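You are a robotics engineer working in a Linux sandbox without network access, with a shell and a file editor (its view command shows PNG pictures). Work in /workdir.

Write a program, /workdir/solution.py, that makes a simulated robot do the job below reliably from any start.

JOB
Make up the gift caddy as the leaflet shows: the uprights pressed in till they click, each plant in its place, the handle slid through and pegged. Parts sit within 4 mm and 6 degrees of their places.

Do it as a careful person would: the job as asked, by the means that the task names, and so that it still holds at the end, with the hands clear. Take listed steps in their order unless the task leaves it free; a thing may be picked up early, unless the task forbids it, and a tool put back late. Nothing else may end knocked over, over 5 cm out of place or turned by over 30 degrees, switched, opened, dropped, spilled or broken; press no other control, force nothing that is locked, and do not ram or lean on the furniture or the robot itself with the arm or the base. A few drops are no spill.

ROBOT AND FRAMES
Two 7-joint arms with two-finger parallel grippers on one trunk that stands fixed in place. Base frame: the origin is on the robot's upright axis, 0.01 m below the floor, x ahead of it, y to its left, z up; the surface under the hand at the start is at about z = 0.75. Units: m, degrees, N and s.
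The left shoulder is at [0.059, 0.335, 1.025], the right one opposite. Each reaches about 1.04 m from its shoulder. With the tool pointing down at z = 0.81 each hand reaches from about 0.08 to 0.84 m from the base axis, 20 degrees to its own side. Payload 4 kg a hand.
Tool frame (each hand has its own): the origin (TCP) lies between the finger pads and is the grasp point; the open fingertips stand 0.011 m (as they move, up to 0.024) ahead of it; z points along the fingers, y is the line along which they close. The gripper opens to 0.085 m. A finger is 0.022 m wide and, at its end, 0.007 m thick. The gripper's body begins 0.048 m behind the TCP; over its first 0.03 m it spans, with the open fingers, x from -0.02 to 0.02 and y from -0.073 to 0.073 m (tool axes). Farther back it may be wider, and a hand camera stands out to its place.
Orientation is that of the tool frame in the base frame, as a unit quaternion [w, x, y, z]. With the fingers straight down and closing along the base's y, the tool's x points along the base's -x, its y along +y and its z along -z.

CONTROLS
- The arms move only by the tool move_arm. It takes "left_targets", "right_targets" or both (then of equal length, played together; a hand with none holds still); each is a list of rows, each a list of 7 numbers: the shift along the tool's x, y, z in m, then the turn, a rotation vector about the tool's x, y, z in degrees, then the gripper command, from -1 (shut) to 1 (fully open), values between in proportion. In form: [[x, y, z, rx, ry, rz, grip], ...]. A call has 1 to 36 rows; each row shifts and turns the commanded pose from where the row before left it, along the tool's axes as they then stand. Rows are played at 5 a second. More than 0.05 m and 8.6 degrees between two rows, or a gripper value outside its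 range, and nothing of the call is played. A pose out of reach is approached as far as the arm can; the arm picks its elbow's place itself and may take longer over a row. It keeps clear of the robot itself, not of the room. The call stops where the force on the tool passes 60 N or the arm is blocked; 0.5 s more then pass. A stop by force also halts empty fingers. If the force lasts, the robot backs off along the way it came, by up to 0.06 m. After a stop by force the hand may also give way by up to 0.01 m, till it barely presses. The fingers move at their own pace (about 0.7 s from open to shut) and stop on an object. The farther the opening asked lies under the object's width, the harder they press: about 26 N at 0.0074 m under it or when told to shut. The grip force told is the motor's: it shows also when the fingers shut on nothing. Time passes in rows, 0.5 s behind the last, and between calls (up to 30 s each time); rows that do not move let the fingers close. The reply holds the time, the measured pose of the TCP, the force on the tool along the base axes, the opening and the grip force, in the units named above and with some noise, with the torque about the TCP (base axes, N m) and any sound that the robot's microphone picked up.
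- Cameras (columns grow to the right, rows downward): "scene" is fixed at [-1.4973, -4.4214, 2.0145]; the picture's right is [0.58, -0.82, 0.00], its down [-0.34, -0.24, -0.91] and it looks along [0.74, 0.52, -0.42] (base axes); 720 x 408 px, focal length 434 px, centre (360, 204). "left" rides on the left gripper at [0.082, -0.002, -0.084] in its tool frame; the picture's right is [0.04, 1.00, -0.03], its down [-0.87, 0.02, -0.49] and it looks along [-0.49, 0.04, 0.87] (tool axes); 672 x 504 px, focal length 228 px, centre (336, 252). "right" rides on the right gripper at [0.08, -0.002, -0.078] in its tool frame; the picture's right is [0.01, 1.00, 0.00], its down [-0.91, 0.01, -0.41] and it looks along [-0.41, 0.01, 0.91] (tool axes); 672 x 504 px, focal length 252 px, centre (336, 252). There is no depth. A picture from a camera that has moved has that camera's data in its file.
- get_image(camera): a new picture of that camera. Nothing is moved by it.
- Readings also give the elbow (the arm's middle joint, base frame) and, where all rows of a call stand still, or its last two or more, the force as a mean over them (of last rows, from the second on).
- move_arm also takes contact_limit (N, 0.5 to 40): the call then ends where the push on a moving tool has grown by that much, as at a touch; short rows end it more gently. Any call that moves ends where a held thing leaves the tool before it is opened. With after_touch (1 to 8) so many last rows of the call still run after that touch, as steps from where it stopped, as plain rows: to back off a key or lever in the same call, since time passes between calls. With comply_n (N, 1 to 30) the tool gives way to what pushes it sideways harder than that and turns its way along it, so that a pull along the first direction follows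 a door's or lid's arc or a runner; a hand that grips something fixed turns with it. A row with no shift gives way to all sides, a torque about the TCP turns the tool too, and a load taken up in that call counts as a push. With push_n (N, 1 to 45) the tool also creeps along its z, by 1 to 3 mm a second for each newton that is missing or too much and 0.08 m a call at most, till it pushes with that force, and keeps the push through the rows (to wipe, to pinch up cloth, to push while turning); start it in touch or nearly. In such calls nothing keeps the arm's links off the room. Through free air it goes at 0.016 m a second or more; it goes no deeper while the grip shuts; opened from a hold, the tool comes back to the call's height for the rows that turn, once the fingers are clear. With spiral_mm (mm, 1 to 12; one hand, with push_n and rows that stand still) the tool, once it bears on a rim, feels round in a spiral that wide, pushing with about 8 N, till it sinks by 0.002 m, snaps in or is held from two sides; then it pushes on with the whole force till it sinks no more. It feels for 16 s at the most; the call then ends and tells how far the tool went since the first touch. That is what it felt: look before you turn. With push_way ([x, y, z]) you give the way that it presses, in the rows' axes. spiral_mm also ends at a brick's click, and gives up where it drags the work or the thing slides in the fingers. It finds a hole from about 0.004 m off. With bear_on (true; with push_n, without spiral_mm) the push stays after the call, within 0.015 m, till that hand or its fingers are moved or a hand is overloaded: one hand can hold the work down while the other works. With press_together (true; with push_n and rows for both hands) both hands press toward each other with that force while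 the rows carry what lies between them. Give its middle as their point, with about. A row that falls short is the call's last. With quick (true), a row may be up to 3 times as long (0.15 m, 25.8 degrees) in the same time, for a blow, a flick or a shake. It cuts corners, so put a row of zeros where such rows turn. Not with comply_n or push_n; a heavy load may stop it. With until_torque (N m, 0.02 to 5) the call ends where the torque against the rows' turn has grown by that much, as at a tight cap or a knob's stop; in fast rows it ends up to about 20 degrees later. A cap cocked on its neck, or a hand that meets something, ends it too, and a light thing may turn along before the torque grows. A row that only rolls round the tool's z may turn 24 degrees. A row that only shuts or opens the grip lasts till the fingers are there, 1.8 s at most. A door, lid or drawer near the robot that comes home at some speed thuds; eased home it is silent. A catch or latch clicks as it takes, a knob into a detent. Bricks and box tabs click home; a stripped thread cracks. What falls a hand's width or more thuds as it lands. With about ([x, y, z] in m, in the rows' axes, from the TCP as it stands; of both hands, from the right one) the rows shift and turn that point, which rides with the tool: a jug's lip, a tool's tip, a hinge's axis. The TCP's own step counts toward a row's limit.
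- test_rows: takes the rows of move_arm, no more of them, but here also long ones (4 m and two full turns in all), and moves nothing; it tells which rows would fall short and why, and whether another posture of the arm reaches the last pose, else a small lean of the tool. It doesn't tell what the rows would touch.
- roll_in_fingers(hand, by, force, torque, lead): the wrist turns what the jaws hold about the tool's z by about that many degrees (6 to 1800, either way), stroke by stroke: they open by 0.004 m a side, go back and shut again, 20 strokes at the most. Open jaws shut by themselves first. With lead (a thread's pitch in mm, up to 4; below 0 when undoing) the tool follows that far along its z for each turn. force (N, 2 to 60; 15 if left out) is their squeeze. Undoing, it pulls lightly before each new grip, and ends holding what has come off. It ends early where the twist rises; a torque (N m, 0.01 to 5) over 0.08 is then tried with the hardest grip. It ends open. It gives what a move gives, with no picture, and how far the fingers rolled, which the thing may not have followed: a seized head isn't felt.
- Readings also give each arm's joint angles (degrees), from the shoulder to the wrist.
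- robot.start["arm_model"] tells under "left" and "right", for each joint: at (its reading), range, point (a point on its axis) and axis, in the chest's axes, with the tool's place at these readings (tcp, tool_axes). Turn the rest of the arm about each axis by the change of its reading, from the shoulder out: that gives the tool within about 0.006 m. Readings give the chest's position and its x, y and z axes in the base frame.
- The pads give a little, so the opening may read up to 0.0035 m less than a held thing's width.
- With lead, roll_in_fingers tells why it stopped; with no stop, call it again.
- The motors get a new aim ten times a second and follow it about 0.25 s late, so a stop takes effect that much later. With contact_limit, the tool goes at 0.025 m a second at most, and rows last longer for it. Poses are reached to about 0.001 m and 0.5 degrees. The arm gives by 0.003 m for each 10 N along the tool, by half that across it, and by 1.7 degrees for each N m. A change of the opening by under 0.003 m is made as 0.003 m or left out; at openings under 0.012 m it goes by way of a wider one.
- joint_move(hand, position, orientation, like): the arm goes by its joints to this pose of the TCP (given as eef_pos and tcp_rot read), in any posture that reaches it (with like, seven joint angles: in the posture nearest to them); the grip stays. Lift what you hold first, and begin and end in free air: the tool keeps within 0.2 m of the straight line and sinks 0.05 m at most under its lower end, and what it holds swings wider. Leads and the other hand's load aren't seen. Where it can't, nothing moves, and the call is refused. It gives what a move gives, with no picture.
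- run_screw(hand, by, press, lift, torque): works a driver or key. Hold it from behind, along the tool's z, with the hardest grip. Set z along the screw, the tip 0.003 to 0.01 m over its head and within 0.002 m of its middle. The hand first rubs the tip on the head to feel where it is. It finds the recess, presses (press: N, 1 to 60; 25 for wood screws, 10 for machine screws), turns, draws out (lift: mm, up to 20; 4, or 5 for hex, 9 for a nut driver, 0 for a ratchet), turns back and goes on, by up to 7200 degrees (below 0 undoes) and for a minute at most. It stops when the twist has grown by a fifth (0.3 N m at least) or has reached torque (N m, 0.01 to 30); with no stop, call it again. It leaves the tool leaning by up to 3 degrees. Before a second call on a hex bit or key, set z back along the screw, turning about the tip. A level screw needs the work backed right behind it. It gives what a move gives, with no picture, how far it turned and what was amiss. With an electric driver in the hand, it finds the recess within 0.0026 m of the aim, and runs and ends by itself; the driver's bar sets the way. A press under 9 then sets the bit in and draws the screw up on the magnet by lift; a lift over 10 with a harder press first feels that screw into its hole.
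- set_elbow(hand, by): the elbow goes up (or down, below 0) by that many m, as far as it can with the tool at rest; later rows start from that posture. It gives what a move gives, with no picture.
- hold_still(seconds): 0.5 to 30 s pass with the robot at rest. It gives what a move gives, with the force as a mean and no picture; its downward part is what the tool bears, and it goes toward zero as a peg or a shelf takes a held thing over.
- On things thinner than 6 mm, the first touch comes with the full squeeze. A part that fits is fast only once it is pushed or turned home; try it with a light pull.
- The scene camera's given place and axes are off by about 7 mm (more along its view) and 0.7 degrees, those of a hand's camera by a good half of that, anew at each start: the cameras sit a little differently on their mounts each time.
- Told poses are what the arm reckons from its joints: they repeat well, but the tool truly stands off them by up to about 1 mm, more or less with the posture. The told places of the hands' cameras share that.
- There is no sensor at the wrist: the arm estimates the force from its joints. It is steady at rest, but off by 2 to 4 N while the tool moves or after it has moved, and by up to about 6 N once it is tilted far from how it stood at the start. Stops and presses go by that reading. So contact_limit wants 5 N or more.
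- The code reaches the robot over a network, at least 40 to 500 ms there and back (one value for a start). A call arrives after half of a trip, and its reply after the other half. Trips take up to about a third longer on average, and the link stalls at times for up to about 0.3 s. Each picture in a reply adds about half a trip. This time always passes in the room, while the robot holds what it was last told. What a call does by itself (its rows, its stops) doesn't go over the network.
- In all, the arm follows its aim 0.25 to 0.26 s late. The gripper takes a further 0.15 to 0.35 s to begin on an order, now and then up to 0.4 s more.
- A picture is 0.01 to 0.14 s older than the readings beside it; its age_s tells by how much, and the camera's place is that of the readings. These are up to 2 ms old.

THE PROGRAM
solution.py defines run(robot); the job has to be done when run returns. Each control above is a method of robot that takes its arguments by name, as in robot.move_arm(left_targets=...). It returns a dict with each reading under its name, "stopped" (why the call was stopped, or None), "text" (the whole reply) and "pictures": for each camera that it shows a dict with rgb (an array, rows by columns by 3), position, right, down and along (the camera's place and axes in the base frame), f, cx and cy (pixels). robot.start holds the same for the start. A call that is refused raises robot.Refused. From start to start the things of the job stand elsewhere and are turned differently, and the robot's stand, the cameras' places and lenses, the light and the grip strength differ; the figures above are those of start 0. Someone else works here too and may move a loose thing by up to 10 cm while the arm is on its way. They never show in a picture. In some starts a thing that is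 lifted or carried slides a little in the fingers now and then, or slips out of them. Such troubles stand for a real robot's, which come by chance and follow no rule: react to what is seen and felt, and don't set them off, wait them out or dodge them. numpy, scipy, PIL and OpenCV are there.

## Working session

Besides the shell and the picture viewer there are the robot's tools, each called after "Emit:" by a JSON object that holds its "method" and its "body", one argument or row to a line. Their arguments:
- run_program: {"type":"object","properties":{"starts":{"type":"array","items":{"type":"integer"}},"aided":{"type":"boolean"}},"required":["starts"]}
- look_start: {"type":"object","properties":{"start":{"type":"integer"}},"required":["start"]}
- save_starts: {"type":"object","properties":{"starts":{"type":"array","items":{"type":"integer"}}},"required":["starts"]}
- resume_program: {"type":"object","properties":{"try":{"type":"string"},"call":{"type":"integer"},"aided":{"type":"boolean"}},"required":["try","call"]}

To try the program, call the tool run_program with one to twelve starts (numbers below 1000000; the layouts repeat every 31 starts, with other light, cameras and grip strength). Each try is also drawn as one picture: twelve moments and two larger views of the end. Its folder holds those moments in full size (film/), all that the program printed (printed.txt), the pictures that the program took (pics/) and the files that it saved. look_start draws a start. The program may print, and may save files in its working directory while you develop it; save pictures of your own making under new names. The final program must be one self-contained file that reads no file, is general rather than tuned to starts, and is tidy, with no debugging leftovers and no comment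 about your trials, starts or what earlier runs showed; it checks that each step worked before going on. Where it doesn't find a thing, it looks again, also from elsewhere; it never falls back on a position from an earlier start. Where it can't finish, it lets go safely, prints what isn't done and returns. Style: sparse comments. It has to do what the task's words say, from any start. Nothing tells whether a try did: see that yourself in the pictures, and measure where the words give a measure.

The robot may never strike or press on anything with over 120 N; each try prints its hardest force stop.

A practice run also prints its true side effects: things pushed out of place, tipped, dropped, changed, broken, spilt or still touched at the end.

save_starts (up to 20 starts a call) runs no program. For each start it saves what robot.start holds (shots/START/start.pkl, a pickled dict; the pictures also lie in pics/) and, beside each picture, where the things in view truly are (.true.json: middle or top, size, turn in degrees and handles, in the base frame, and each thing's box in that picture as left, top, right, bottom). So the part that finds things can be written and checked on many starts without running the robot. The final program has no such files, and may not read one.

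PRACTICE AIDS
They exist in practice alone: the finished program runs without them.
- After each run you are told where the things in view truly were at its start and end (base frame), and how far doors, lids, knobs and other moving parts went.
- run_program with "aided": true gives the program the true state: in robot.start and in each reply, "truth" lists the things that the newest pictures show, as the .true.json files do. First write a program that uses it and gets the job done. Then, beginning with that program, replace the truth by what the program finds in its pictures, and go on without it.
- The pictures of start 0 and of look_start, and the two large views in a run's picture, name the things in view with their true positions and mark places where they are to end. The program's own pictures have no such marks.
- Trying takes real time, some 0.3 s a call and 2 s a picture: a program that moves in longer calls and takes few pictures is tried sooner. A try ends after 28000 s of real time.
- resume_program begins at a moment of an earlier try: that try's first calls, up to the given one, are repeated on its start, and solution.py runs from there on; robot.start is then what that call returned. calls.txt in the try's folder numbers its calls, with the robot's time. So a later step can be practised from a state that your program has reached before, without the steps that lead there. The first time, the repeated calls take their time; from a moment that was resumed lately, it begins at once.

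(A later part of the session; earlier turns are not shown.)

```bash
cd /workdir/dev; cat p3_arm.py p4_scene.py
```

```text
# ---------------------------------------------------------------- the arms

class Trouble(Exception):
    """A step didn't go as planned."""


class NoWay(Trouble):
    """No free way to a pose was found."""


def note(*words):
    pass


class Arm:
    """`hold` is the held thing's pose in the tool, `grasp` the Grip on it, `haven` the last pose in free air,
    `bound` where the hand was last sent and `mishaps` where it had been sent when things went wrong."""

    def __init__(self, rig, name):
        self.rig, self.name = rig, name
        start = rig.reply
        axes = np.array(start["chest axes"], float).T
        self.shoulder = np.array(start["chest position"]) + axes @ np.array([0.059, 0.333 * SIDE[name], 0.0])
        self.chain = Chain(SIDE[name], self.shoulder)
        self.aim = self.pose
        self.opening = float(np.clip(self.width, 0, OPEN))
        self.lens = Lens()
        self.mounts, self.mishaps, self.bound = [], [], self.pose
        self.held = self.hold = self.grasp = self.haven = None
        self.held_width = 0.0

    def reading(self, key):
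        return self.rig.reply[f"{self.name}_{key}"]

    @property
    def pose(self):
        w, x, y, z = self.reading("tcp_rot")
        return frame(self.reading("eef_pos"), Rotation.from_quat([x, y, z, w]).as_matrix())

    @property
    def width(self):
        return float(self.reading("grip_width"))

    @property
    def force(self):
        return np.array(self.reading("contact_force"), float)

    @property
    def told_mount(self):
        mounts = np.array(self.mounts)
        return frame(mounts[:, :3, 3].mean(0), Rotation.from_matrix(mounts[:, :3, :3]).mean().as_matrix())

    @property
    def mount(self):
        return self.told_mount @ self.lens.correction

    @property
    def joints(self):
        return np.array(self.reading("joint angles"), float)

    @property
    def squeeze(self):
        return float(self.reading("grip_force"))

    @property
    def empty(self):
        return self.squeeze < 6 or self.width < 0.6 * self.held_width

    @property
    def slid(self):
        return abs(self.width - self.held_width)

    def shyness(self, poses):
        """The cost of trying again what has gone wrong before."""
        return sum((1.5 * np.exp(-(((poses - T) * (2, 2, 2, 25)) ** 2).sum((1, 2))) for T in self.mishaps), np.zeros(len(poses)))

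    def solid(self):
        T, elbow = self.pose, np.array(self.reading("elbow"))
        wrist = carry(T, (0, 0, -WRIST_TO_TCP))
        return ((hand_solid(self.width) + HAND_FITTINGS).at(T) + rod(wrist, elbow, 0.056)
                + rod(elbow, self.shoulder, 0.056) + rod(self.shoulder, self.shoulder - 0.3 * Z, 0.056))

    def rows(self, poses):
        """The rows, in the controller's steps of 0.1 mm and 0.1 degrees, and the pose at which they end."""
        rows, last = [], self.aim
        for T in poses:
            step = inv(last) @ T
            shift, spin = step[:3, 3].round(4), rotvec(step[:3, :3]).round(1)
            rows.append([float(v) for v in (*shift, *spin, 2 * self.opening / OPEN - 1)])
            last = last @ frame(shift, turn(spin, 1))
        return rows, last

    def play(self, poses, loaded=False, **options):
        """Runs through the poses; returns why it stopped early, or None."""
        for i in range(0, len(poses), 36):
            rows, end = self.rows(poses[i:i + 36])
            reply = self.rig.call("move_arm", **{f"{self.name}_targets": rows}, **options)
            short = next((f"{k}: {v}" for k, v in reply.items() if "out of reach" in k), None)
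            why = reply["stopped"] or short
            off = inv(end) @ self.pose
            if why or (not loaded and (dist(off[:3, 3]) > 0.003 or dist(rotvec(off[:3, :3])) > 1.5)):
                self.aim = self.pose
            else:
                self.aim = end @ frame(off[:3, 3] * 0.2 * (not loaded), turn(rotvec(off[:3, :3]), 0.2 * (not loaded)))
            self.rig.mind_loads()
            if why:
                return why
        return None

    def line(self, goal, step=0.04, degrees=7.0, **options):
        return self.play(blend(self.aim, goal, step, degrees), **options)

    def shift(self, by, step=0.04, **options):
        return self.line(shifted(self.aim, by), step, **options)

    def close_in(self, goal, tip, way):
        """Comes up to a pose along `way` in stages, taking out the arm's sideways lag at `tip` (tool frame)."""
        why = self.line(shifted(goal, -0.015 * way), 0.02, 4.0)
        for step in (0.006, 0.005, 0.004):
            lag = carry(self.pose, tip) - carry(goal, tip)
            why = why or self.shift(step * way - 0.6 * (lag - way * (lag @ way)), 0.003, loaded=True)
        note("poise", (carry(self.pose, tip) - carry(goal, tip)) * 1000)
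        return why

    def feel(self, goal, step):
        """Goes towards a pose till it meets something; a stop after which nothing pushes back doesn't count."""
        way, before = unit(goal[:3, 3] - self.aim[:3, 3]), self.force
        for _ in range(3):
            why = self.shift(way * ((goal - self.aim)[:3, 3] @ way), step, contact_limit=7, loaded=True)
            note("feel", bool(why), (goal - self.pose)[:3, 3] @ way * 1000, self.force - before)
            if not why or (before - self.force) @ way > 3.5 or (goal - self.pose)[:3, 3] @ way < 0.007:
                return

    def take(self, thing):
        self.held, self.hold, self.held_width = thing, inv(self.pose) @ thing.pose, self.width

    def balls(self, slide):
        """The hand and its load, which may have slid down by so much."""
        hand = hand_balls(round(self.width * 1000), 0.025)
        if not self.held:
            return hand
        points, radii = self.held.shape.solid.at(self.hold, self.held.scale).balls(0.025)
        drops = np.outer(sorted({0, slide}), self.pose[2, :3])
        return np.vstack([hand[0], *(points - drop for drop in drops)]), np.r_[hand[1], np.tile(radii, len(drops))]

    def rest(self, rows=1, **options):
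        return self.play([self.aim] * rows, **options)

    def grip(self, opening, **options):
        self.opening = float(np.clip(opening, 0, OPEN))
        self.rest(2, **options)
        return self.width

    def snug(self):
        """Closes step by step till the pads hold, short of their full force."""
        while self.opening > 0.025 and (self.squeeze < 11 or self.width - self.opening < 0.0035):
            self.grip(self.opening - 0.0055 if self.squeeze < 11 else self.width - 0.0066)

    def let_go(self, opening):
        self.held = None
        self.grip(max(opening, self.width + 0.006), loaded=True)

    def swing_to(self, goal, joints):
        """Goes by the joints; returns why it didn't get there, or None."""
        x, y, z, w = Rotation.from_matrix(goal[:3, :3]).as_quat()
        try:
            reply = self.rig.call("joint_move", hand=self.name, position=[float(v) for v in goal[:3, 3]],
                                  orientation=[float(v) for v in (w, x, y, z)], like=[float(v) for v in joints])
        except self.rig.robot.Refused as refusal:
            return f"refused: {refusal}"
        off = inv(goal) @ self.pose
        arrived = not reply["stopped"] and dist(off[:3, 3]) < 0.004 and dist(rotvec(off[:3, :3])) < 2
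        self.aim = goal if arrived else self.pose
        self.rig.mind_loads()
        return reply["stopped"]

    def snap(self):
        picture = self.rig.call("get_image", camera=self.name)["pictures"][self.name]
        return self.view_of(picture)

    def view_of(self, picture):
        U, _, V = np.linalg.svd(np.c_[picture["right"], picture["down"], picture["along"]])
        told = frame(picture["position"], U @ V)
        self.mounts.append(inv(self.pose) @ told)
        tool = told @ inv(self.told_mount)
        blind = hand_solid(self.width).at(tool) + self.rig.arms[OTHER[self.name]].solid()
        return View(self.lens, picture, told, tool, blind)


class Rig:
    def __init__(self, robot):
        self.robot, self.reply = robot, dict(robot.start)
        self.heard, self.popped = [], False
        self.arms = {hand: Arm(self, hand) for hand in HANDS}

    @property
    def clicked(self):
        return any("snap" in sound or "click" in sound for sound in self.heard)

    def call(self, control, **arguments):
        reply = getattr(self.robot, control)(**arguments)
        self.reply.update(reply)
        for arm in self.arms.values():
            if arm.held:
                arm.held.pose = arm.pose @ arm.hold
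        self.heard += [str(reply["heard"])] if reply.get("heard") else []
        self.popped |= "pop" in str(reply.get("heard"))
        return reply

    def mind_loads(self):
        for arm in self.arms.values():
            if arm.held and arm.empty:
                thing, arm.held = arm.held, None
                arm.rest(4, loaded=True)
                if arm.empty:
                    raise Trouble(f"the {thing.shape.name} slipped out of the fingers")
                arm.held = thing


# ---------------------------------------------------------------- the scene

class Seat:
    """A place in the caddy, in its frame. `part` is what is in it, `done` that this is home."""

    def __init__(self, step, shape, *at):
        self.step, self.shape, self.at = step, shape, np.array(at)
        self.part, self.done = None, False


def leaflet_steps():
    bar = SLOT_FLOOR + WINDOW_Z
    return ([Seat(2, UPRIGHT, x, 0, SLOT_FLOOR) for x in (-SLOT_X, SLOT_X)]
            + [Seat(3, plant, k * POT_X, POT_Y, POT_FLOOR) for k, plant in zip((-1, 0, 1), (WHITE, RED, PURPLE))]
            + [Seat(4, plant, k * POT_X, -POT_Y, POT_FLOOR) for k, plant in zip((-1, 0, 1), (PURPLE, RED, WHITE))]
            + [Seat(5, BAR, 0, 0, bar)]
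            + [Seat(6, PEG, x, 0, bar + 0.01 - PIN) for x in (-BAR_HOLE, BAR_HOLE)])


def solid_of(things, *but):
    return union(t.solid for t in things if t not in but)


def share(views, thing, stuff, cover, core=None):
    """How much of the thing's core looks like that stuff, and how many sightings that rests on."""
    points, yes, seen = carry(thing.pose, (thing.shape.core if core is None else core) * thing.scale), 0.0, 1e-6
    for view in views:
        pixels = view.project(points)
        open_ = sample(view.clear, pixels) * ~cover.hides(view.eye, points, 0.004)
        yes, seen = yes + (open_ * sample(view.masks[stuff], pixels)).sum(), seen + open_.sum()
    return yes / seen, seen / len(points)


def plant_kind(views, plant, cover):
    def tone(z):
        points = carry(plant.pose, np.c_[np.r_[circle(0.004, count=6), circle(0.01, count=12)], np.full(18, z)] * plant.scale)
        seen = [(tones(sample(v.smooth, v.project(points))) - v.lens.cast)[
            (sample(v.clear, v.project(points)) > 0.9) & ~cover.hides(v.eye, points)] for v in views]
        return np.median(np.concatenate(seen + [np.zeros((1, 3))]), 0)

    leaves, crown = tone(0.075), tone(0.105)
    if crown[0] < 0.17:
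        return WHITE
    return RED if crown[0] - crown[1] > 0.45 or crown[0] - leaves[0] > 0.5 else PURPLE


class Scene:
    """What is known about the bench."""

    def __init__(self):
        self.table, self.scale = 0.745, 1.0
        self.caddy = self.leaflet = None
        self.loose, self.clutter, self.seats = [], NOTHING, leaflet_steps()
        self.bar_seat = next(seat for seat in self.seats if seat.shape is BAR)
        self.bare = np.zeros((0, 3))

    def place(self, seat):
        """Where a seat's part belongs; the pegs' places go with the handle."""
        if seat.shape is PEG and self.bar_seat.part:
            return self.bar_seat.part.like(self.caddy.pose) @ frame((seat.at - self.bar_seat.at) * self.scale)
        return self.caddy.pose @ frame(seat.at * self.scale)

    @property
    def fitted(self):
        return [seat.part for seat in self.seats if seat.part]

    @property
    def things(self):
        return [self.caddy, *self.loose, *self.fitted]

    @property
    def due(self):
        step = min((seat.step for seat in self.seats if not seat.done), default=0)
        return [seat for seat in self.seats if seat.step == step and not seat.done]

    def cover(self, *but):
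        return union(t.shape.cover.at(t.pose, t.scale) for t in self.things if t not in but)

    def obstacles(self, *but):
        if self.caddy is None:
            return box((0.3, -1, 0), (1.2, 1, self.table + 0.22)) + box((0.86, -0.6, 0), (1.2, 0.3, self.table + 0.32))
        room = box((0.2, -2, 0), (2, 2, self.table)) + box((WALL + 0.06, -2, 0), (2, 2, 2))
        return room + self.clutter + self.leaflet.solid + solid_of(self.things, *but)

    def filling(self, seats):
        return union(seat.shape.solid.at(self.place(seat), self.scale) for seat in seats)

    def move(self, thing, pose):
        """Notes a thing's new pose; the caddy takes its parts along, and the handle its pegs."""
        for part in self.fitted if thing is self.caddy else ():
            part.pose = pose @ inv(thing.pose) @ part.pose
        thing.pose = pose
        for seat in self.seats if thing.shape is BAR else ():
            if seat.shape is PEG and seat.part:
                seat.part.pose = shifted(seat.part.pose, (self.place(seat) - seat.part.pose)[:3, 3] * (1, 1, 0))

    def settle_in(self, seat):
        """Notes that a seat's part is down at its place."""
        seat.part.pose = shifted(seat.part.pose, (self.place(seat) - seat.part.pose)[2, 3] * Z)

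    def read(self, views, held=()):
        """Finds everything in views that cover the bench."""
        first = self.caddy is None
        if first:
            balance(views, self.table)
            for lens in dict.fromkeys(v.lens for v in views):
                find_mount([v for v in views if v.lens is lens])
        self.loose = list(held)
        self.find_caddy(views)
        self.find_leaflet(views)
        for seat in self.seats:
            if seat.part and not self.check(views, seat):
                seat.part, seat.done = None, False
        self.find_wood(views)
        if first:
            self.table = settle(views, self.things, self.table, (3, 2))
            self.scale = self.caddy.scale
        self.find_plants(views)
        self.find_pegs(views)
        grid = ground(*BENCH, 0.01, self.table)
        bench = cv2.medianBlur(hull(views, "bench", grid, solid_of(self.things)), 3)
        self.bare = grid[cv2.erode(bench, np.ones((9, 9)), borderValue=0) > 0.5]
        if not held:
            self.find_strays(views)
        self.find_clutter(views)

    def check(self, views, seat):
        """Sees whether a seat's part is home; returns False if it isn't there at all."""
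        part, cover = seat.part, self.cover(seat.part)
        if part.shape in PLANTS:
            there, seen = share(views, part, "plant", cover)
            note("check", part.shape.name, there, seen)
            return (there > 0.5 or seen < 0.5) and not (len(views) > 3 and self.askew(views, part))
        if not in_sight(views, part, cover):
            return True
        seen = copy(part)
        play = {UPRIGHT: (1, 1, 4, 0.3, 0.3, 0.3), BAR: (3, 1, 1, 0.5, 0.5, 0.5), PEG: (1, 1, 10, 1, 1, 0)}[part.shape]
        quality = fit(views, seen, play, (10, 6, 3, 2), cover, frame(part.middle, self.caddy.pose[:3, :3]))
        if part.shape is BAR:
            quality = min(quality, fit_bar(views, seen, cover, views[0].tool[:3, 3]) + 0.15)
        note("check", seen, quality, part.pose)
        if quality < 0.45:
            return False
        self.move(part, seen.pose)
        off = carry(inv(self.place(seat)), part.pose[:3, 3])
        note("off", off * 1000)
        seat.done = {UPRIGHT: seat.done and off[2] < 0.007, BAR: abs(off[0]) < (0.0028 if seat.done else 0.002),
                     PEG: off[2] < 0.0038}[part.shape]
        if part.shape is UPRIGHT and seat.done:
            self.settle_in(seat)
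        return True

    def askew(self, views, plant):
        """Whether a seated plant's crown is rather to one side than over its pot."""
        crown = np.array([(x, y, z) for x, y in circle(0.008, count=6) for z in (0.07, 0.085, 0.1)]) * plant.scale
        crowns = np.array([carry(plant.pose @ T, crown) for T in [frame()] + [frame(0.02 * Z, R @ turn(Y, 40)) for R in spins(16)]])
        straight, *leaning = (hull(views, "plant", crowns, self.cover(plant)) * (solid_of(self.things, plant).distance(crowns) > 0.005)).mean(1)
        note(straight < 0.92, "askew", plant.shape.name, straight, max(leaning))
        return straight < min(0.9, max(leaning) - 0.04)

    def wanted(self, *shapes):
        return sum(seat.shape in shapes and not seat.part for seat in self.seats) - sum(t.shape in shapes for t in self.loose)

    def find_caddy(self, views):
        first, caddy = self.caddy is None, copy(self.caddy)
        if first or fit(views, caddy, cover=self.cover(self.caddy)) < 0.6:
            _, pose = search(views, "green", CADDY.solid.at(frame(), self.scale), [0.037], self.table, range(0, 180, 4), step=0.004)[0]
            caddy = Thing(CADDY, pose, self.scale)
            if first:
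                fit(views, caddy, (20, 20, 10, 0.03, 0.03, 10), (14, 8), stretch=0.05)
                self.table = settle(views, [caddy], caddy.pose[2, 3], (8, 4, 2))
                self.scale = caddy.scale
            caddy.pose = caddy.like(frame(R=turn(Z, -90)) if first else self.caddy.pose)
            parts = NOTHING if first else solid_of(self.fitted).at(caddy.pose @ inv(self.caddy.pose))
            if fit(views, caddy, reaches=(10, 5, 2), cover=parts) < 0.5:
                raise Trouble("the caddy isn't in sight")
        self.caddy = self.caddy or caddy
        self.move(self.caddy, caddy.pose)

    def find_leaflet(self, views):
        _, pose = search(views, "paper", box((0.005, -0.21, 0), (0.03, 0.21, 0.1)), [0.015], self.table, range(-45, 46, 3),
                         area=((0.6, -0.65), (1.05, 0.4)), step=0.004)[0]
        tries = [self.leaflet] * bool(self.leaflet) + [Thing(LEAFLET, pose @ frame((-back, 0, 0.004))) for back in (0, 0.03, 0.06, 0.09)]
        self.leaflet = max(tries, key=lambda t: fit(views, t, (20, 20, 1, 0.03, 1, 10), (20, 12, 6, 3, 2), self.cover(), t.pose, 0.06))

    def keep(self, found, shapes, least, apart):
        """Takes the best of the (quality, thing) pairs that lie apart."""
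        kept = []
        note(bool(found), "found", shapes[0].stuff, np.array(sorted(q for q, _ in found)[::-1][:8]) * 10)
        for quality, thing in sorted(found, key=lambda pair: -pair[0]):
            if quality > least and self.wanted(*shapes) > 0 and all(dist(thing.middle, k.middle) > apart for k in kept):
                kept.append(thing)
                self.loose.append(thing)
        return kept

    def find_wood(self, views):
        s, cover, found = self.scale, self.cover(), []
        for score, pose in search(views, "wood", drum(0.022, 0, 0.2), [0.135 * s, 0.176 * s], self.table, count=6, apart=0.04):
            if score > 0.15 and self.wanted(UPRIGHT) and solid_of(self.fitted).distance(pose[:3, 3] + 0.14 * Z) > 0.015:
                for yaw in range(0, 180, 20):
                    upright = Thing(UPRIGHT, frame(pose[:3, 3] + IN_HOLDER * s * Z, turn(Z, yaw)), s)
                    found.append((fit(views, upright, (20, 20, 0.2, 1, 1, 15), (10, 6, 3, 2), cover), upright))
        for upright in self.keep(found, [UPRIGHT], 0.55, 0.03):
            self.adopt(upright)
        cover, found = self.cover(), []
        for _, pose in search(views, "wood", BAR.solid.at(frame(0.01 * s * Z), s), [0.016], self.table, range(0, 180, 2),
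                              2 * self.wanted(BAR), 0.05, cover=cover):
            for rest in BAR.rests:
                bar = Thing(BAR, pose @ frame(rest[:3, 3] * s, rest[:3, :3]), s)
                found.append((fit(views, bar, cover=cover), bar))
        self.keep(found, [BAR], 0.65, 0)

    def find_plants(self, views):
        cover, plants = self.cover() + self.leaflet.solid, []
        for score, pose in search(views, "plant", RED.solid.at(frame(), self.scale), [0.02, 0.05, 0.085], self.table,
                                  count=8, apart=0.045, cover=cover):
            crown = hull(views, "plant", carry(pose, np.c_[circle(0.008, count=6), np.full(6, 0.085)]), cover).mean()
            if self.caddy.solid.distance(pose[:3, 3]) > 0.01 and crown > 0.5 and score > 0.42:
                plants.append(Thing(PURPLE, pose, self.scale))
        found = [(fit(views, plant, (5, 5, 0.1, 0.03, 0.03, 0), (4, 3, 2), cover + solid_of(plants, plant)), plant) for plant in plants]
        for plant in self.keep(found, PLANTS, 0.4, 0.045):
            plant.shape = plant_kind(views, plant, self.cover(plant))

    def find_pegs(self, views):
        cover, found = self.cover() + self.leaflet.solid, []
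        for score, pose in search(views, "red", PEG.solid.at(frame(), self.scale), [0.035 * self.scale], self.table, count=6,
                                  apart=0.02, area=(BENCH[0], (0.95, 0.42)), cover=cover, step=0.002):
            peg = Thing(PEG, pose, self.scale)
            if score > 0.25 and (solid_of(self.things) + self.leaflet.solid).distance(peg.point(0, 0, 0.035)) > 0.004:
                found.append((score * fit(views, peg, (5, 5, 0.1, 0.03, 0.03, 0), (4, 3, 2), cover), peg))
        for seat in self.seats if self.bar_seat.part else ():
            if seat.shape is PEG and not seat.part:
                peg = Thing(PEG, self.place(seat), self.scale)
                if hull(views, "red", carry(peg.pose, PEG.core * self.scale), cover).mean() > 0.5:
                    found.append((fit(views, peg, (2, 2, 3, 1, 1, 0), (4, 3, 2), cover), peg))
        for peg in self.keep(found, [PEG], 0.2, 0.016):
            self.adopt(peg)

    def find_strays(self, views):
        """Finds what is still missing, however it lies."""
        rng = np.random.default_rng(0)
        for shapes in (PLANTS, [UPRIGHT], [BAR], [PEG]):
            for _ in range(self.wanted(*shapes)):
                shape = max(shapes, key=self.wanted)
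                known, cover = solid_of(self.things) + self.leaflet.solid, self.cover() + self.leaflet.solid
                grid = np.stack([ground(*WIDE, 0.008, self.table + z) for z in np.arange(0.006, 0.22, 0.008)])
                filled = hull(views, shape.stuff, grid, cover)
                taken = (filled > 0.6) & (grid[..., 1] < self.bare[:, 1].max() + 0.1)
                taken[taken] = known.distance(grid[taken]) > 0.003
                labels, _ = ndimage.label(taken)
                sizes = np.bincount(labels[taken], filled[taken] ** 4, 1)
                floor, found = box((-2, -2, 0), (2, 2, self.table - 0.004)), []
                guesses = sorted((guess for label in np.argsort(-sizes)[:6] if sizes[label] >= np.prod(shape.size) / 0.008 ** 3 / 12
                                  for guess in tumble(views, shape, self.scale, grid[labels == label], floor + cover, cover, rng)),
                                 key=lambda guess: -guess[0])
                flips = (np.eye(3), turn(X, 180), turn(X, 90) if shape is BAR else turn(Y, 180))[:3 - shape.round]
                for k, (score, pose) in enumerate(guesses + guesses[:4] * 10):
                    if k >= len(guesses) and any(quality > 0.66 for quality, _ in found):
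                        break
                    for flip in flips:
                        middle, jolt = shape.middle * self.scale, rng.normal(size=6) * (*shape.size * 100, 12, 12, 12) * (k >= len(guesses))
                        thing = Thing(shape, pose @ frame(middle, flip) @ nudge(jolt) @ frame(-middle), self.scale)
                        quality = fit(views, thing, (8, 8, 8, 8, 8, 8), (12, 8, 5, 3, 2), cover, frame(thing.middle))
                        if (floor + known).distance(thing.solid.balls(0.004)[0]).min() < 0.01:
                            found.append((quality * min(1, 2 * score), thing))
                for thing in self.keep(found, shapes, 0.45, np.inf):
                    if shape.round:
                        down = -thing.pose[2, :3]
                        thing.pose = thing.pose @ frame(R=turn(Z, heading(down)))
                    if shape in PLANTS and self.wanted(*shapes):
                        thing.shape = plant_kind(views, thing, cover)
                    lowest = carry(thing.pose, shape.outline[:, :3] * self.scale)[:, 2].min() - self.table
                    thing.pose = shifted(thing.pose, -lowest * (lowest < 0.004) * Z)
                    note("stray", thing, 1, thing.pose)
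                    self.adopt(thing)

    def adopt(self, thing):
        """Notes a part that is in a seat already, or partly in."""
        for seat in self.seats:
            if seat.shape is thing.shape and not seat.part and thing.shape not in PLANTS:
                place = self.place(seat)
                off = inv(place) @ thing.like(place)
                if thing.shape is BAR:
                    ends = carry(off, np.outer((-1, 1), X) * BAR_END * self.scale)
                    windows = [[np.interp(x, ends[:, 0], ends[:, k], 1, 1) for k in (1, 2)] for x in np.array([-1, 1]) * SLOT_X * self.scale]
                    inside = min(map(dist, windows)) < 0.005
                else:
                    inside = dist(off[:2, 3]) < 0.004 and off[2, 3] < 0.02 and off[2, 2] > 0.98
                if inside:
                    self.loose.remove(thing)
                    seat.part = thing
                    return

    def find_clutter(self, views):
        """Boxes round the wooden things that are no part of the job."""
        self.clutter, known = NOTHING, solid_of(self.things)
        for low, top in ((0.012, 0.029), (0.04, 0.06)):
            grid = ground(*BENCH, 0.005, self.table + low)
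            taken = (hull(views, "wood", grid, known) > 0.45) & (known.distance(grid) > 0.008)
            count, labels = cv2.connectedComponents(cv2.morphologyEx(taken.astype(np.uint8), cv2.MORPH_OPEN, np.ones((3, 3))))
            for label in range(1, count):
                centre, size, yaw = cv2.minAreaRect(grid[labels == label][:, :2].astype(np.float32))
                self.clutter += Solid((*centre, self.table + top / 2), turn(Z, yaw), np.r_[np.add(size, 0.006), top] / 2, 0.0)
```

```bash
cd /workdir/dev; cat p2b_parts.py
```

```text
# ---------------------------------------------------------------- the kit's shapes, at their nominal size

def edge(p, q, m, n, crease, step):
    """Samples of an edge: point, tangent, both faces' normals, and whether it shows even as a mere crease."""
    count, span = max(int(dist(p, q) / step) + 1, min(int(dist(p, q) / step * 2.5), 8)), np.subtract(q, p)
    return [np.r_[p + span * t, unit(span), m, n, crease] for t in (np.arange(count) + 0.5) / count]


def loft(ring_a, ring_b, ends=(True, True), sides=True, creases=False, step=0.005):
    """The edges between two polygons. Seen from ring_b's side they run anticlockwise round a body, clockwise round a hole."""
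    a, b = np.array(ring_a, float), np.array(ring_b, float)
    axis, walls = unit(b.mean(0) - a.mean(0)), unit(np.cross(np.roll(a, -1, 0) - a, b - a))
    rows = []
    for i in range(len(a)):
        rows += edge(a[i - 1], a[i], walls[i - 1], -axis, False, step) * ends[0]
        rows += edge(b[i - 1], b[i], walls[i - 1], axis, creases, step) * ends[1]
        rows += edge(a[i], b[i], walls[i - 1], walls[i], False, step) * sides
    return np.array(rows)


def oblong(a, b, centre=(0, 0)):
    return np.array([(-a, -b), (a, -b), (a, b), (-a, b)]) + centre


def circle(radius, centre=(0, 0), count=24):
    t = np.arange(count) * 2 * np.pi / count
    return np.c_[np.cos(t), np.sin(t)] * radius * (1 + 3.3 / count ** 2) + centre


def prism(polygon, low, high, axis=2, **options):
    rings = [np.roll(np.c_[polygon, np.full(len(polygon), v)], axis + 1, 1) for v in (low, high)]
    return loft(*rings, **options)


class Shape:
    """`cover` is what of the solid is surely opaque, `core` are points well inside it, `turns` leave it the same
    and `rests` are the ways to set it down."""

    def __init__(self, name, stuff, solid, outline, cover=None, core=(), turns=(np.eye(3),), grips=(), rests=(np.eye(4),)):
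        self.name, self.stuff, self.solid, self.outline = name, stuff, solid, np.concatenate(outline)
        self.cover, self.core, self.rests = cover or solid, np.array(core), rests
        self.grips = sorted(grips, key=lambda grip: grip.cost)
        self.turns, self.round = np.array([frame(R=R) for R in turns]), len(turns) > 4
        corners = solid.balls()[0] if len(solid.radius) else np.zeros((1, 3))
        self.middle, self.size = (corners.max(0) + corners.min(0)) / 2, np.ptp(corners, axis=0)


class Grip:
    """The pads close along `across` on `spot`, and their tips reach `past` it. The tool leans about that line."""

    def __init__(self, spot, across, towards, lean, width, past, cost=0.0):
        self.spot, self.lean, self.width, self.past = np.array(spot), lean, width, past
        self.axes = turn(across, lean) @ np.c_[np.cross(across, towards), across, towards]
        self.cost = cost + abs(lean) / 60

    def pose(self, scale):
        """The tool in the thing's frame."""
        return frame(self.spot * scale + (self.past - fingertip(self.width * scale)) * self.axes[:, 2], self.axes)


def shallow(spot, across, towards, lean, width, depth, cost):
    """A grip on something flat: the fingertips' leading corners go `depth` past the spot."""
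    x = turn(across, lean) @ np.cross(across, towards)
    aside = 0.011 * (x * np.sign(x @ towards) if abs(lean) > 40 else abs(x @ towards) * np.array(towards))
    return Grip(np.add(spot, np.multiply(depth, towards)) - aside, across, towards, lean, width, 0.0, cost)


def bar_grips(*spots):
    return [shallow((x, 0, 0), s * across, towards, lean, width, depth, cost) for x in spots
            for across, towards, width, depth, cost in ((Y, -Z, 0.016, 0.007, 0.0), (Z, Y, 0.02, 0.0055, 1.0))
            for s in (1, -1) for lean in leans(0, 12, 24, 36)]


def leans(*sizes):
    return sorted({s * size for size in sizes for s in (1, -1)})


def spins(count):
    return [turn(Z, k * 360 / count) for k in range(count)]


CADDY_TOP, POT_FLOOR, SLOT_X, SLOT_FLOOR = 0.040, 0.006, 0.1133, 0.0055
POT_X, POT_Y = 0.068, 0.044
UPRIGHT_TOP, WINDOW_Z, IN_HOLDER = 0.188, 0.160, 0.004
BAR_END, BAR_HOLE = 0.154, 0.133
PIN, PEG_TOP = 0.0267, 0.0432
WALLS = dict(ends=(False, False), step=0.0018)
RIM = dict(ends=(False, True), sides=False, creases=True)

CADDY = Shape(
    "caddy", "green", box((-0.128, -0.082, 0), (0.128, 0.082, CADDY_TOP)),
    [prism(oblong(0.128, 0.082), 0, CADDY_TOP, ends=(False, True), creases=True, step=0.007)]
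    + [prism(circle(0.02635, (x, y))[::-1], 0, CADDY_TOP, step=0.01, **RIM) for x in (-POT_X, 0, POT_X) for y in (-POT_Y, POT_Y)]
    + [prism(oblong(0.0063, 0.0285, (x, 0))[::-1], 0, CADDY_TOP, **RIM) for x in (-SLOT_X, SLOT_X)],
    core=list(itertools.product((-0.12, -0.1, -0.034, 0.034, 0.1, 0.12), (-0.074, 0.074), (0.037,))), turns=spins(2))
UPRIGHT = Shape(
    "upright", "wood", box((-0.006, -0.028, 0), (0.006, 0.028, 0.171)) + box((-0.006, -0.019, 0.171), (0.006, 0.019, UPRIGHT_TOP)),
    [prism([(-0.028, 0), (0.028, 0), (0.028, 0.171), (0.014, UPRIGHT_TOP), (-0.014, UPRIGHT_TOP), (-0.028, 0.171)],
           -0.006, 0.006, 0, step=0.004),
     prism(oblong(0.0085, 0.0105, (0, WINDOW_Z))[::-1], -0.006, 0.006, 0, sides=False, step=0.003)],
    union([box((-0.006, -0.028, 0), (0.006, 0.028, 0.1495)), box((-0.006, -0.014, 0.1705), (0.006, 0.014, UPRIGHT_TOP))]
          + [box((-0.006, s * 0.0085, 0.1495), (0.006, s * 0.028, 0.171)) for s in (1, -1)]),
    list(itertools.product((0,), (-0.018, 0.018), np.arange(0.05, 0.18, 0.02))), spins(2),
    [Grip((0, 0, 0.168), X, -Z, lean, 0.012, 0.024) for lean in leans(0, 12, 24, 36, 50)]
    + [Grip((0, 0, 0.156), Y, -Z, lean, 0.056, 0.016, 0.4) for lean in leans(0, 12, 24, 36)]
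    + [shallow((0, 0, 0.15), s * Y, X, s * lean, 0.056, 0.004, 0.5) for s in (1, -1) for lean in (25, 41, 53, 65)]
    + [shallow((0, 0, z), s * Y, X, lean, 0.056, 0.004, 1.5) for z in (0.06, 0.094, 0.13) for s in (1, -1) for lean in leans(0, 25)],
    [frame(), frame((0.094, 0, 0.006), turn(Y, -90))])
BAR = Shape(
    "handle", "wood", box((-BAR_END, -0.008, -0.01), (BAR_END, 0.008, 0.01)),
    [prism(oblong(0.008, 0.01), -BAR_END, BAR_END, 0, step=0.004)]
    + [prism(circle(0.00355, (x, 0), 12)[::-s], -s * 0.01, s * 0.01, **RIM) for x in (-BAR_HOLE, BAR_HOLE) for s in (1, -1)],
    None, np.outer(np.linspace(-0.145, 0.145, 16), X), spins(2) + [turn(X, 180), turn(Y, 180)],
    bar_grips(-0.141), [frame(0.01 * Z), frame(0.008 * Z, turn(X, 90))])
PEG = Shape(
    "peg", "red", drum(0.008, PIN, PEG_TOP) + drum(0.0028, 0, PIN),
    [prism(circle(0.008), PIN + 0.001, PEG_TOP - 0.001, **WALLS), prism(circle(0.0028), 0.0015, PIN, **WALLS),
     prism(circle(0.0076), PIN + 0.0004, PEG_TOP - 0.0004, sides=False),
     prism(circle(0.0023, count=16), 0.0004, PIN, ends=(True, False), sides=False)],
    drum(0.0072, PIN + 0.0005, PEG_TOP - 0.0005) + drum(0.002, 0.001, PIN), np.c_[circle(0.003, count=4), np.full(4, 0.035)], spins(24),
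    [shallow((x, 0, 0.035), Y, -Z, lean, 0.016, 0.0045, abs(x) * 50) for x in (-0.003, 0, 0.003) for lean in leans(0, 12, 24, 35, 45, 58)]
    + [shallow((0, 0, 0.036), s * Y, X, s * lean, 0.016, 0.005, 0.5 if lean > 40 else 2.0)
       for s in (1, -1) for lean in (-25, 0, 25, 45, 58, 70)],
    [frame(), frame((0.02, 0, 0.008), turn(Y, -90))])
POT = loft(np.c_[circle(0.02025), np.zeros(24)], np.c_[circle(0.027), np.full(24, 0.052)], ends=(True, False), step=0.004)
POT_RINGS = np.array([(x, y, z) for z, r, n in ((0.002, 0.014, 8), (0.052, 0.021, 16), (0.1, 0.004, 4)) for x, y in circle(r, count=n)])
WHITE, PURPLE, RED = PLANTS = [
    Shape(name, "plant", drum(0.023, 0, 0.03) + drum(0.028, 0.03, top - 0.015) + drum(0.023, 0.1, top), [POT], drum(0.027, 0.055, top - 0.01),
          [(x, y, z) for z, r in ((0.048, 0.017), (0.06, 0.012), (0.08, 0.006)) for x, y in circle(r, count=6)], spins(24),
          [Grip((0, 0, top - 0.04), Y, -Z, lean, 0.053, 0.02) for lean in leans(0, 12, 24, 36, 50)]
          + [Grip((0, 0, z), Y, -Z, lean, 0.053, 0.014, 0.5) for z in (0.044, 0.075) for lean in leans(65, 80, 110)],
          [frame(), frame((0.06, 0, 0.0201), turn(Y, -83))])
    for name, top in (("white heather", 0.1335), ("purple heather", 0.139), ("red cyclamen", 0.1175))]
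PADS = Shape("pads", "plant", NOTHING, [
    edge(np.multiply(p, (1, s, 1)), np.multiply(q, (1, s, 1)), np.multiply(m, (1, s, 1)), X, True, 0.0015)
    for s in (1, -1) for p, q, m in [((0.011, 0.0440, -0.025), (0.011, 0.0440, 0.004), Y),
                                     ((0.011, 0.04925, -0.025), (0.011, 0.04925, -0.004), -Y),
                                     ((0.011, 0.0452, -0.0268), (0.011, 0.0482, -0.0268), Z),
                                     ((-0.011, 0.0426, -0.02), (-0.011, 0.0426, 0.005), -Y),
                                     ((-0.006, 0.0426, 0.0104), (0.006, 0.0426, 0.0104), Z)]])
LEAN = turn(Y, 29.5)
SHEET = prism(oblong(0.21, 0.146, (0, 0.146)), 0, 0.002, 0, step=0.01)
SHEET[:, :12] = (SHEET[:, :12].reshape(-1, 3) @ LEAN.T).reshape(-1, 12)
LEAFLET = Shape("leaflet", "paper", box((0, -0.213, -0.004), (0.006, 0.213, 0.298)).at(frame(R=LEAN)), [SHEET], NOTHING)


class Thing:
    def __init__(self, shape, pose, scale=1.0):
        self.shape, self.pose, self.scale = shape, pose, scale

    @property
    def middle(self):
        return self.point(*self.shape.middle)

    @property
    def solid(self):
        return self.shape.solid.at(self.pose, self.scale)

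    def near(self, point, radius):
        """The same thing with only that part of its outline."""
        shape = copy(self.shape)
        shape.outline = shape.outline[np.linalg.norm(carry(self.pose, shape.outline[:, :3] * self.scale) - point, axis=1) < radius]
        return Thing(shape, self.pose, self.scale)

    def point(self, *local):
        return carry(self.pose, np.multiply(local, self.scale))

    def like(self, pose):
        """That one of its like sides whose axes are nearest to the pose's."""
        sides = self.pose @ self.shape.turns
        return sides[(sides[:, :3, :3] * pose[:3, :3]).sum((1, 2)).argmax()]


# ---------------------------------------------------------------- finding things

def hull(views, stuff, points, cover=NOTHING):
    """Near 1 where the views agree on that stuff and none looks through to the bench."""
    flat = np.reshape(points, (-1, 3))
    yes, seen, solid = np.zeros(len(flat)), np.full(len(flat), 0.1), np.ones(len(flat))
    others = {"paper": ["bench"], "bench": ["pale"], "wood": ["bench", "pale", "green"]}.get(stuff, ["bench", "pale"])
    for view in views:
        k = np.flatnonzero(solid > 0.05)
        pixels, masks = view.project(flat[k]), view.masks
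        weight = sample(view.clear, pixels) * np.minimum(0.55 / np.linalg.norm(flat[k] - view.eye, axis=-1), 1) ** 2
        weight[weight > 0] *= ~cover.hides(view.eye, flat[k[weight > 0]], 0.004)
        behind = view.on_level(pixels, 0.74)[:, 0]
        weight *= behind < WALL if stuff == "wood" else 1  # the brick wall looks like wood
        solid[k] *= 1 - 0.6 * weight * sample(np.max([masks[o] for o in others], 0) * (1 - masks[stuff]), pixels)
        weight *= behind > 0.21 if stuff == "plant" else 1  # and the robot's stand is as dark as a pot
        yes[k] += weight * sample(masks[stuff], pixels)
        seen[k] += weight
    return (solid * np.minimum(1.3 * yes / seen, 1)).astype(np.float32).reshape(np.shape(points)[:-1])


def search(views, stuff, solid, levels, table, yaws=(0,), count=1, apart=0.03, area=BENCH, cover=NOTHING, step=0.003):
    """Slides a solid over the bench; returns the best places as (score, pose)."""
    if count < 1:
        return []
    radius = (np.abs(solid.centre[:, :2]).sum(1) + np.linalg.norm(solid.half, axis=1) + solid.radius).max() + 0.02
    radius = np.ceil(radius / step) * step
    slices = [hull(views, stuff, ground(*area, step, table + z), cover) for z in levels]
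    best, best_yaw = np.full(slices[0].shape, -1.0), np.zeros(slices[0].shape)
    for yaw in yaws:
        score = 0
        for z, seen in zip(levels, slices):
            d = solid.at(frame(R=turn(Z, yaw))).distance(ground((-radius,) * 2, (radius + step / 2,) * 2, step, z))
            inside, outside = d < 0.001, (d > 0.005) & (d < 0.015)
            score = score + cv2.filter2D(seen, -1, (inside / inside.sum() - outside / outside.sum()).astype(np.float32),
                                         borderType=cv2.BORDER_CONSTANT) / len(levels)
        best_yaw[score > best], best = yaw, np.maximum(best, score)
    grid, found = ground(*area, step, table), []
    for _ in range(count):
        k = np.unravel_index(best.argmax(), best.shape)
        found.append((float(best[k]), frame(grid[k], turn(Z, best_yaw[k]))))
        best[np.linalg.norm(grid - grid[k], axis=-1) < apart] = -1
    return found


def tumble(views, shape, scale, blob, obstacles, cover, rng):
    """Turns and shifts a shape till it fills a blob of its stuff; returns the best poses as (score, pose)."""
    step, reach = (0.002 if shape is PEG else 0.004), shape.size * scale / 2 + 0.016
    low = blob.min(0) - 0.02
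    grid = np.stack(np.meshgrid(*map(np.arange, low, blob.max(0) + 0.02, [step] * 3), indexing="ij"), -1)
    seen = np.where(obstacles.distance(grid) < 0, -0.5, hull(views, shape.stuff, grid, cover))
    cloud = rng.uniform(-reach, reach, (20000, 3))
    depth = shape.solid.at(frame(-shape.middle * scale), scale).distance(cloud)
    inside, stations = cloud[depth < 0], np.linspace(-0.5, 0.5, 100)[:, None] * shape.size.max() * scale
    probes = np.r_[inside[np.abs(inside[:, reach.argmax()] - stations).argmin(1)], cloud[(depth > 1.5 * step) & (depth < 4 * step)][:100]]

    def rate(at, R):
        cells = (probes @ R.as_matrix().swapaxes(1, 2) + at[:, None] - low) / step
        filled = ndimage.map_coordinates(seen, np.moveaxis(cells, -1, 0), order=1)
        return filled[:, :100].mean(1) - filled[:, 100:].clip(0).mean(1)

    at, R = rng.choice(blob, 6000), Rotation.from_quat(rng.normal(size=(6000, 4)))
    best = np.argsort(-rate(at, R))[:16]
    for size in np.geomspace(1, 0.1, 24):
        parents, jolt = np.repeat(best, 60), size * rng.uniform(0, 1, (960, 1)) * (np.arange(960)[:, None] % 60 > 0)
        at = at[parents] + R[parents].apply(rng.normal(size=(960, 3)) * jolt * reach / 4)
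        R = R[parents] * Rotation.from_rotvec(rng.normal(size=(960, 3)) * jolt * reach / reach.max() * 0.6)
        scores = rate(at, R)
        best = scores.reshape(16, 60).argmax(1) + np.arange(0, 960, 60)
    return [(scores[k], frame(at[k], R[k].as_matrix()) @ frame(-shape.middle * scale)) for k in best[np.argsort(-scores[best])[:4]]]


class Edges:
    """Where a view shows a thing's edges, searched within `reach` pixels of where they should be."""

    def __init__(self, view, thing, reach, cover=NOTHING):
        outline, T = thing.shape.outline, thing.pose
        points = carry(T, outline[:, :3] * thing.scale)
        tangent, m, n = (outline[:, k:k + 3] @ T[:3, :3].T for k in (3, 6, 9))
        sight = unit(view.eye - points)
        facing = np.stack([(m * sight).sum(1), (n * sight).sum(1)])
        keep = np.flatnonzero((facing.max(0) > 0) & ((facing.min(0) < 0) | (outline[:, 12] > 0))
                              & (np.abs((tangent * sight).sum(1)) < 0.97) & view.framed(view.project(points)))
        if thing.shape is not PADS:
            doubtful = keep[sample(view.clear, view.project(points[keep])) < 0.9]
            keep = np.setdiff1d(keep, doubtful[view.blind.hides(view.eye, points[doubtful], 0.0012)])
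        outward = unit(m + n)[keep]
        keep = keep[~(cover + thing.shape.cover.at(T, thing.scale)).hides(view.eye, points[keep] + 0.0005 * outward)]
        pixels = view.project(points[keep])
        along = unit(view.project(points[keep] + 0.001 * tangent[keep]) - pixels)
        normal = along[:, ::-1] * (1, -1)
        body = np.where(outline[keep, 12:] > 0, m[keep], (m + n)[keep])
        normal *= np.sign((normal * (view.project(points[keep] + 0.0003 * body) - pixels)).sum(1, keepdims=True) + 1e-9)

        offsets = np.arange(-reach - 3, reach + 3.1, 0.5)
        spots = pixels[:, None] + offsets[:, None] * normal[:, None]
        strip = np.mean([sample(view.smooth, spots + t * along[:, None]) for t in (-1, 0, 1)], 0)
        slope = np.linalg.norm(strip[:, 6:-4] - strip[:, 4:-6], axis=-1)
        slope = np.pad(slope, ((0, 0), (5, 5)))
        like = sample(view.masks[thing.shape.stuff], spots)
        inner, outer = np.roll(like, 5, 1), np.roll(like, -6, 1)
        peak = (slope >= np.roll(slope, 1, 1)) & (slope >= np.roll(slope, -1, 1)) & (np.abs(offsets) <= reach)
        score = peak * np.sqrt(slope) * (0.1 + inner) * (1.3 - outer) * np.exp(-(offsets / reach) ** 2)
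        k, rows = score.argmax(1).clip(1, len(offsets) - 2), np.arange(len(keep))
        before, at, after = (slope[rows, k + d] for d in (-1, 0, 1))
        shift = offsets[k] + np.clip(0.25 * (after - before) / np.maximum(2 * at - before - after, 1e-6), -0.5, 0.5)
        good = (score[rows, k] > 0) & (at > 2.5) & view.framed(pixels + shift[:, None] * normal, 4)
        self.view, self.expected = view, len(keep)
        self.local, self.normal = outline[keep[good], :3], normal[good]
        self.target = ((pixels * normal).sum(1) + shift)[good]
        self.weight = np.minimum(at / 10, 1)[good] ** 0.5 * (0.4 + 0.6 * inner[rows, k][good])

    def misses(self, pose, scale):
        return (self.view.project(carry(pose, self.local * scale)) * self.normal).sum(1) - self.target


def nudge(x):
    """A frame from a shift in mm and a turn in degrees."""
    return frame(np.multiply(x[:3], 0.001), turn(x[3:6], 1))


def solve(residuals, play, spread, start):
    """Robust least squares; `play` is how far each unknown may plausibly be from zero."""
    play = np.array(play, float) + 1e-9
    x = start / play
    for _ in range(5):
        r = residuals(x * play)
        J = np.stack([(residuals((x + 0.01 * e) * play) - r) / 0.01 for e in np.eye(len(x))], 1)
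        w = 0.25 / (spread ** 2 + r ** 2)
        H = J.T @ (J * w[:, None]) + np.eye(len(x))
        x = x - np.linalg.solve(H, J.T @ (w * r) + x)
    return x * play


ON_BENCH = (20, 20, 0.2, 0.05, 0.05, 10)


def fit(views, thing, play=ON_BENCH, reaches=(8, 4, 2), cover=NOTHING, axes=None, stretch=0.0):
    """Moves the thing onto its edges in the views. Returns the share of its outline that was found there."""
    first, scale = thing.pose, thing.scale
    axes = frame(first[:3, 3]) if axes is None else axes

    def pose(x):
        return axes @ nudge(x) @ inv(axes) @ first

    x = np.zeros(7)
    for reach in reaches:
        edges = [Edges(view, thing, reach, cover) for view in views]
        if sum(len(e.local) for e in edges) < 8:
            return 0.0
        x = solve(lambda x: np.concatenate([e.misses(pose(x), scale + x[6]) * e.weight for e in edges]), [*play, stretch], reach / 6, x)
        thing.pose, thing.scale = pose(x), scale + x[6]
    return agreement(edges, thing)


def agreement(edges, thing):
    return sum((np.abs(e.misses(thing.pose, thing.scale)) < 0.8).sum() for e in edges) / max(sum(e.expected for e in edges), 8)


def fit_bar(views, bar, cover, point):
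    """Fits the threaded handle, which may have slid lengthwise, by its end nearest to a point."""
    side = np.sign((point - bar.middle) @ bar.pose[:3, 0])
    hole, tries = bar.point(side * BAR_HOLE, 0, 0.01), []
    for slide in leans(0, 0.003, 0.006, 0.009, 0.012, 0.015, 0.018):
        end = bar.near(hole, 0.05)
        end.pose = end.pose @ frame(slide * X)
        fit(views, end, (3, 1, 1, 0.2, 0.1, 0.1), (5, 3, 2), cover, frame(hole, bar.pose[:3, :3]))
        end.shape.outline = end.shape.outline[np.abs(end.shape.outline[:, 3]) < 0.99]
        tries.append((agreement([Edges(view, end, 3, cover) for view in views], end) - abs(slide) * 5, end.pose))
    quality, bar.pose = max(tries, key=lambda pair: pair[0])
    return quality


def in_sight(views, thing, cover):
    """Whether enough of the thing's outline should show to go by."""
    return sum(Edges(view, thing, 2, cover).expected for view in views) > (20 if thing.shape is PEG else 45)


def register(view, thing, cover):
    """Takes out what is left of a view's error near a thing whose place is known."""
    seen = copy(thing)
    middle = carry(thing.pose, thing.shape.outline[:, :3].mean(0) * thing.scale)
    if fit([view], seen, (1.2, 1.2, 1.2, 0.1, 0.1, 0.1), (4, 2), cover, frame(middle)) > 0.4:
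        view.told = thing.pose @ inv(seen.pose) @ view.told


def find_mount(views):
    """Shifts a camera till the open fingers are where it sees them."""
    view, ticks = views[0], np.arange(-0.015, 0.0151, 0.001)
    grey = cv2.GaussianBlur(np.median([v.smooth.mean(-1) for v in views], 0), (0, 0), 1.2)
    shifts = np.array(list(itertools.product(ticks[5:-5], ticks[5:-5], ticks)))
    contrast = 0
    for side in (1, -1):
        points = carry(view.tool, PADS.outline[:, :3] + side * 0.001 * PADS.outline[:, 6:9])
        contrast += side * np.log(sample(grey, view.project(points - (shifts @ view.camera[:3, :3].T)[:, None])) + 4).sum(1)
    view.lens.correction = view.lens.correction @ frame(shifts[contrast.argmax()])


def settle(views, things, table, reaches):
    """Adjusts the cameras' mounts, the kit's size and the things on the bench together; returns the bench's height."""
    lenses = list(dict.fromkeys(v.lens for v in views))
    mounts, poses, scale = [lens.correction for lens in lenses], [t.pose for t in things], things[0].scale

    def apply(x):
        moves = x[2:].reshape(-1, 6)
        for lens, mount, move in zip(lenses, mounts, moves):
            lens.correction = mount @ nudge(move)
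        for thing, pose, move in zip(things, poses, moves[len(lenses):]):
            thing.scale = scale + x[1]
            at = np.r_[pose[:2, 3], table + x[0] / 1000 + (pose[2, 3] - table) * thing.scale / scale]
            thing.pose = frame(at) @ nudge(move) @ frame(R=pose[:3, :3])

    def residuals(x):
        apply(x)
        return np.concatenate([e.misses(t.pose, t.scale) * e.weight for t, e in edges])

    play = [5, 0.03] + [3, 3, 3, 0.5, 0.5, 0.5] * len(lenses)
    play += [p for t in things for p in (5, 5, 0.1, *[1 if t.shape is UPRIGHT else 0.03] * 2, 3)]
    x = np.zeros(len(play))
    for reach in reaches:
        edges = [(t, Edges(v, t, reach, union(o.solid for o in things if o is not t))) for t in things for v in views]
        edges += [(t, Edges(v, t, min(reach, 4))) for v in views for t in [Thing(PADS, v.tool)]]
        edges = [(t, e) for t, e in edges if len(e.local)]
        x = solve(residuals, play, reach / 6, x)
        apply(x)
    return table + x[0] / 1000
```

```bash
cd /workdir; ls runs | tail -30; grep -n "" runs/034_start45/log.txt | sed -n 1,45p | cut -c1-170
```

```text
033_start37
033_start38
033_start40
033_start41
033_start45
033_start47
033_start48
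033_start50
033_start64
033_start66
033_start67
034_start36
034_start37
034_start38
034_start41
034_start42
034_start44
034_start45
034_start46
034_start49
034_start62
034_start63
034_start66
035_start41
036_start41
037_start41
038_start41
039_start41
040_start36
040_start41
1:45 102 found wood [7.8 7.8 7.8 7.6 7.6 7.5 7.5 6.1]
2:45 102 found wood [8.6 6.7 5.3 5.0]
3:45 102 found plant [8.3 8.0 8.0 7.7 7.7 6.7]
4:45 102 found red [7.1 6.5]
5:45 102 PLAN right upright [623.8 -577.9] w12 lean 12 short 0 worth 6.3 seat [113.3 0.0 5.5]
6:49 139 refit upright q0.85 d [-0.1 -1.2 -0.0] [-0.3 0.0 -0.3] err [-0.4 -0.8 -0.3] tilt 0
7:52 142 refit upright q0.84 d [-0.3 0.4 -0.1] [0.1 0.2 -0.6] err [-0.4 -0.5 -0.4] tilt 0
8:54 147 feel False 0.2849 [0.4 -1.0 1.6]
9:55 149 grip 11.6 11.46 35.2
10:61 158 refit caddy q0.97 d [-0.1 0.0 0.3] [-0.0 0.0 0.1] err [-0.7 -0.1 0.1] tilt 0
11:61 158 in hand upright q0.90 d [-0.2 0.5 -0.2] [0.2 -0.3 -0.1] err [-1.3 -0.0 -0.5] tilt 0
12:65 163 poise [-0.3 0.3 -0.4]
13:66 166 feel False 5.094 [0.0 -0.3 6.8]
14:66 166 down 1.388
15:71 173 refit caddy q0.98 d [0.1 -0.0 0.3] [-0.0 0.0 0.0] err [-0.6 -0.1 0.5] tilt 0
16:71 173 check upright q0.93 d [0.3 -1.9 0.2] [-0.5 -0.2 0.1] err [-0.5 -1.2 -1.4] tilt 0
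17:71 173 off [1.9 -0.3 0.2]
18:74 176 refit caddy q0.99 d [-0.1 -0.3 0.1] [-0.0 0.0 0.1] err [-0.7 -0.4 0.6] tilt 0
19:74 176 check upright q0.91 d [0.3 0.3 0.7] [-0.0 0.0 -0.1] err [-0.1 -1.1 -0.5] tilt 0
20:74 176 off [1.7 -0.0 0.9]
21:78 183 push 15 None [1.0 0.3 14.9] [] [3.2 0.4 1.2]
22:79 185  * move_arm None snap [(0.0, 24.7)]
23:79 185 push 25 None [-3.1 1.5 24.9] ['snap'] [2.5 0.4 0.1]
24:82 189 refit caddy q0.99 d [0.2 0.0 -0.0] [-0.0 0.0 0.0] err [-0.5 -0.3 0.6] tilt 0
25:82 189 PLAN right upright [622.0 -515.7] w12 lean 0 short 0 worth 6.7 seat [-113.3 0.0 5.5]
26:85 192 refit upright q0.89 d [-1.1 -1.2 -0.2] [-0.2 0.3 0.6] err [-1.4 -0.7 -0.6] tilt 0
27:88 195 refit upright q0.82 d [-0.7 0.2 -0.2] [0.0 0.3 -0.1] err [-1.6 -0.5 -0.7] tilt 0
28:90 200 feel False -0.6334 [1.0 0.0 -0.4]
29:91 202 grip 11.6 11.46 34.9
30:97 209 refit caddy q0.96 d [-0.0 0.0 -0.2] [0.0 0.0 -0.1] err [-0.5 -0.3 0.4] tilt 0
31:97 209 in hand upright q0.75 d [1.8 0.6 -0.4] [0.2 -0.8 0.1] err [-1.1 0.1 27.1] tilt 1
32:101 214 poise [-0.1 0.3 0.0]
33:102 216  * move_arm stopped in row 7 (right hand): the force on the tool changed by as much as was asked; the  snap [(11.6, 35.0)]
34:102 216 feel True 31.75 [-1.8 -1.1 -1.7]
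35:103 218 feel True 31.55 [-2.1 -1.1 -0.4]
36:104 219 feel True 31.35 [-2.1 -1.1 -0.3]
37:104 219 down 27.25
38:112 236 watch left [16.4 213.4 82.5]
39:112 236 refit caddy q0.35 d [-0.0 2.2 1.0] [-0.0 -0.0 -0.4] err [1.5 -5.1 -14.5] tilt 3
40:112 236 TROUBLE the caddy isn't where it was
41:113 238 PLAN right upright [658.5 -178.9] w12 lean 0 short 0 worth 4.9 seat [-113.3 0.0 5.5]
42:124 267 watch left [-49.2 161.1 64.4]
43:124 267 refit caddy q0.23 d [-1.3 -0.2 -0.2] [-0.0 -0.0 0.2] err [0.2 -7.5 -66.7] tilt 3
44:124 267 TROUBLE the caddy isn't where it was
45:145 312 TROUBLE the caddy isn't in sight
```

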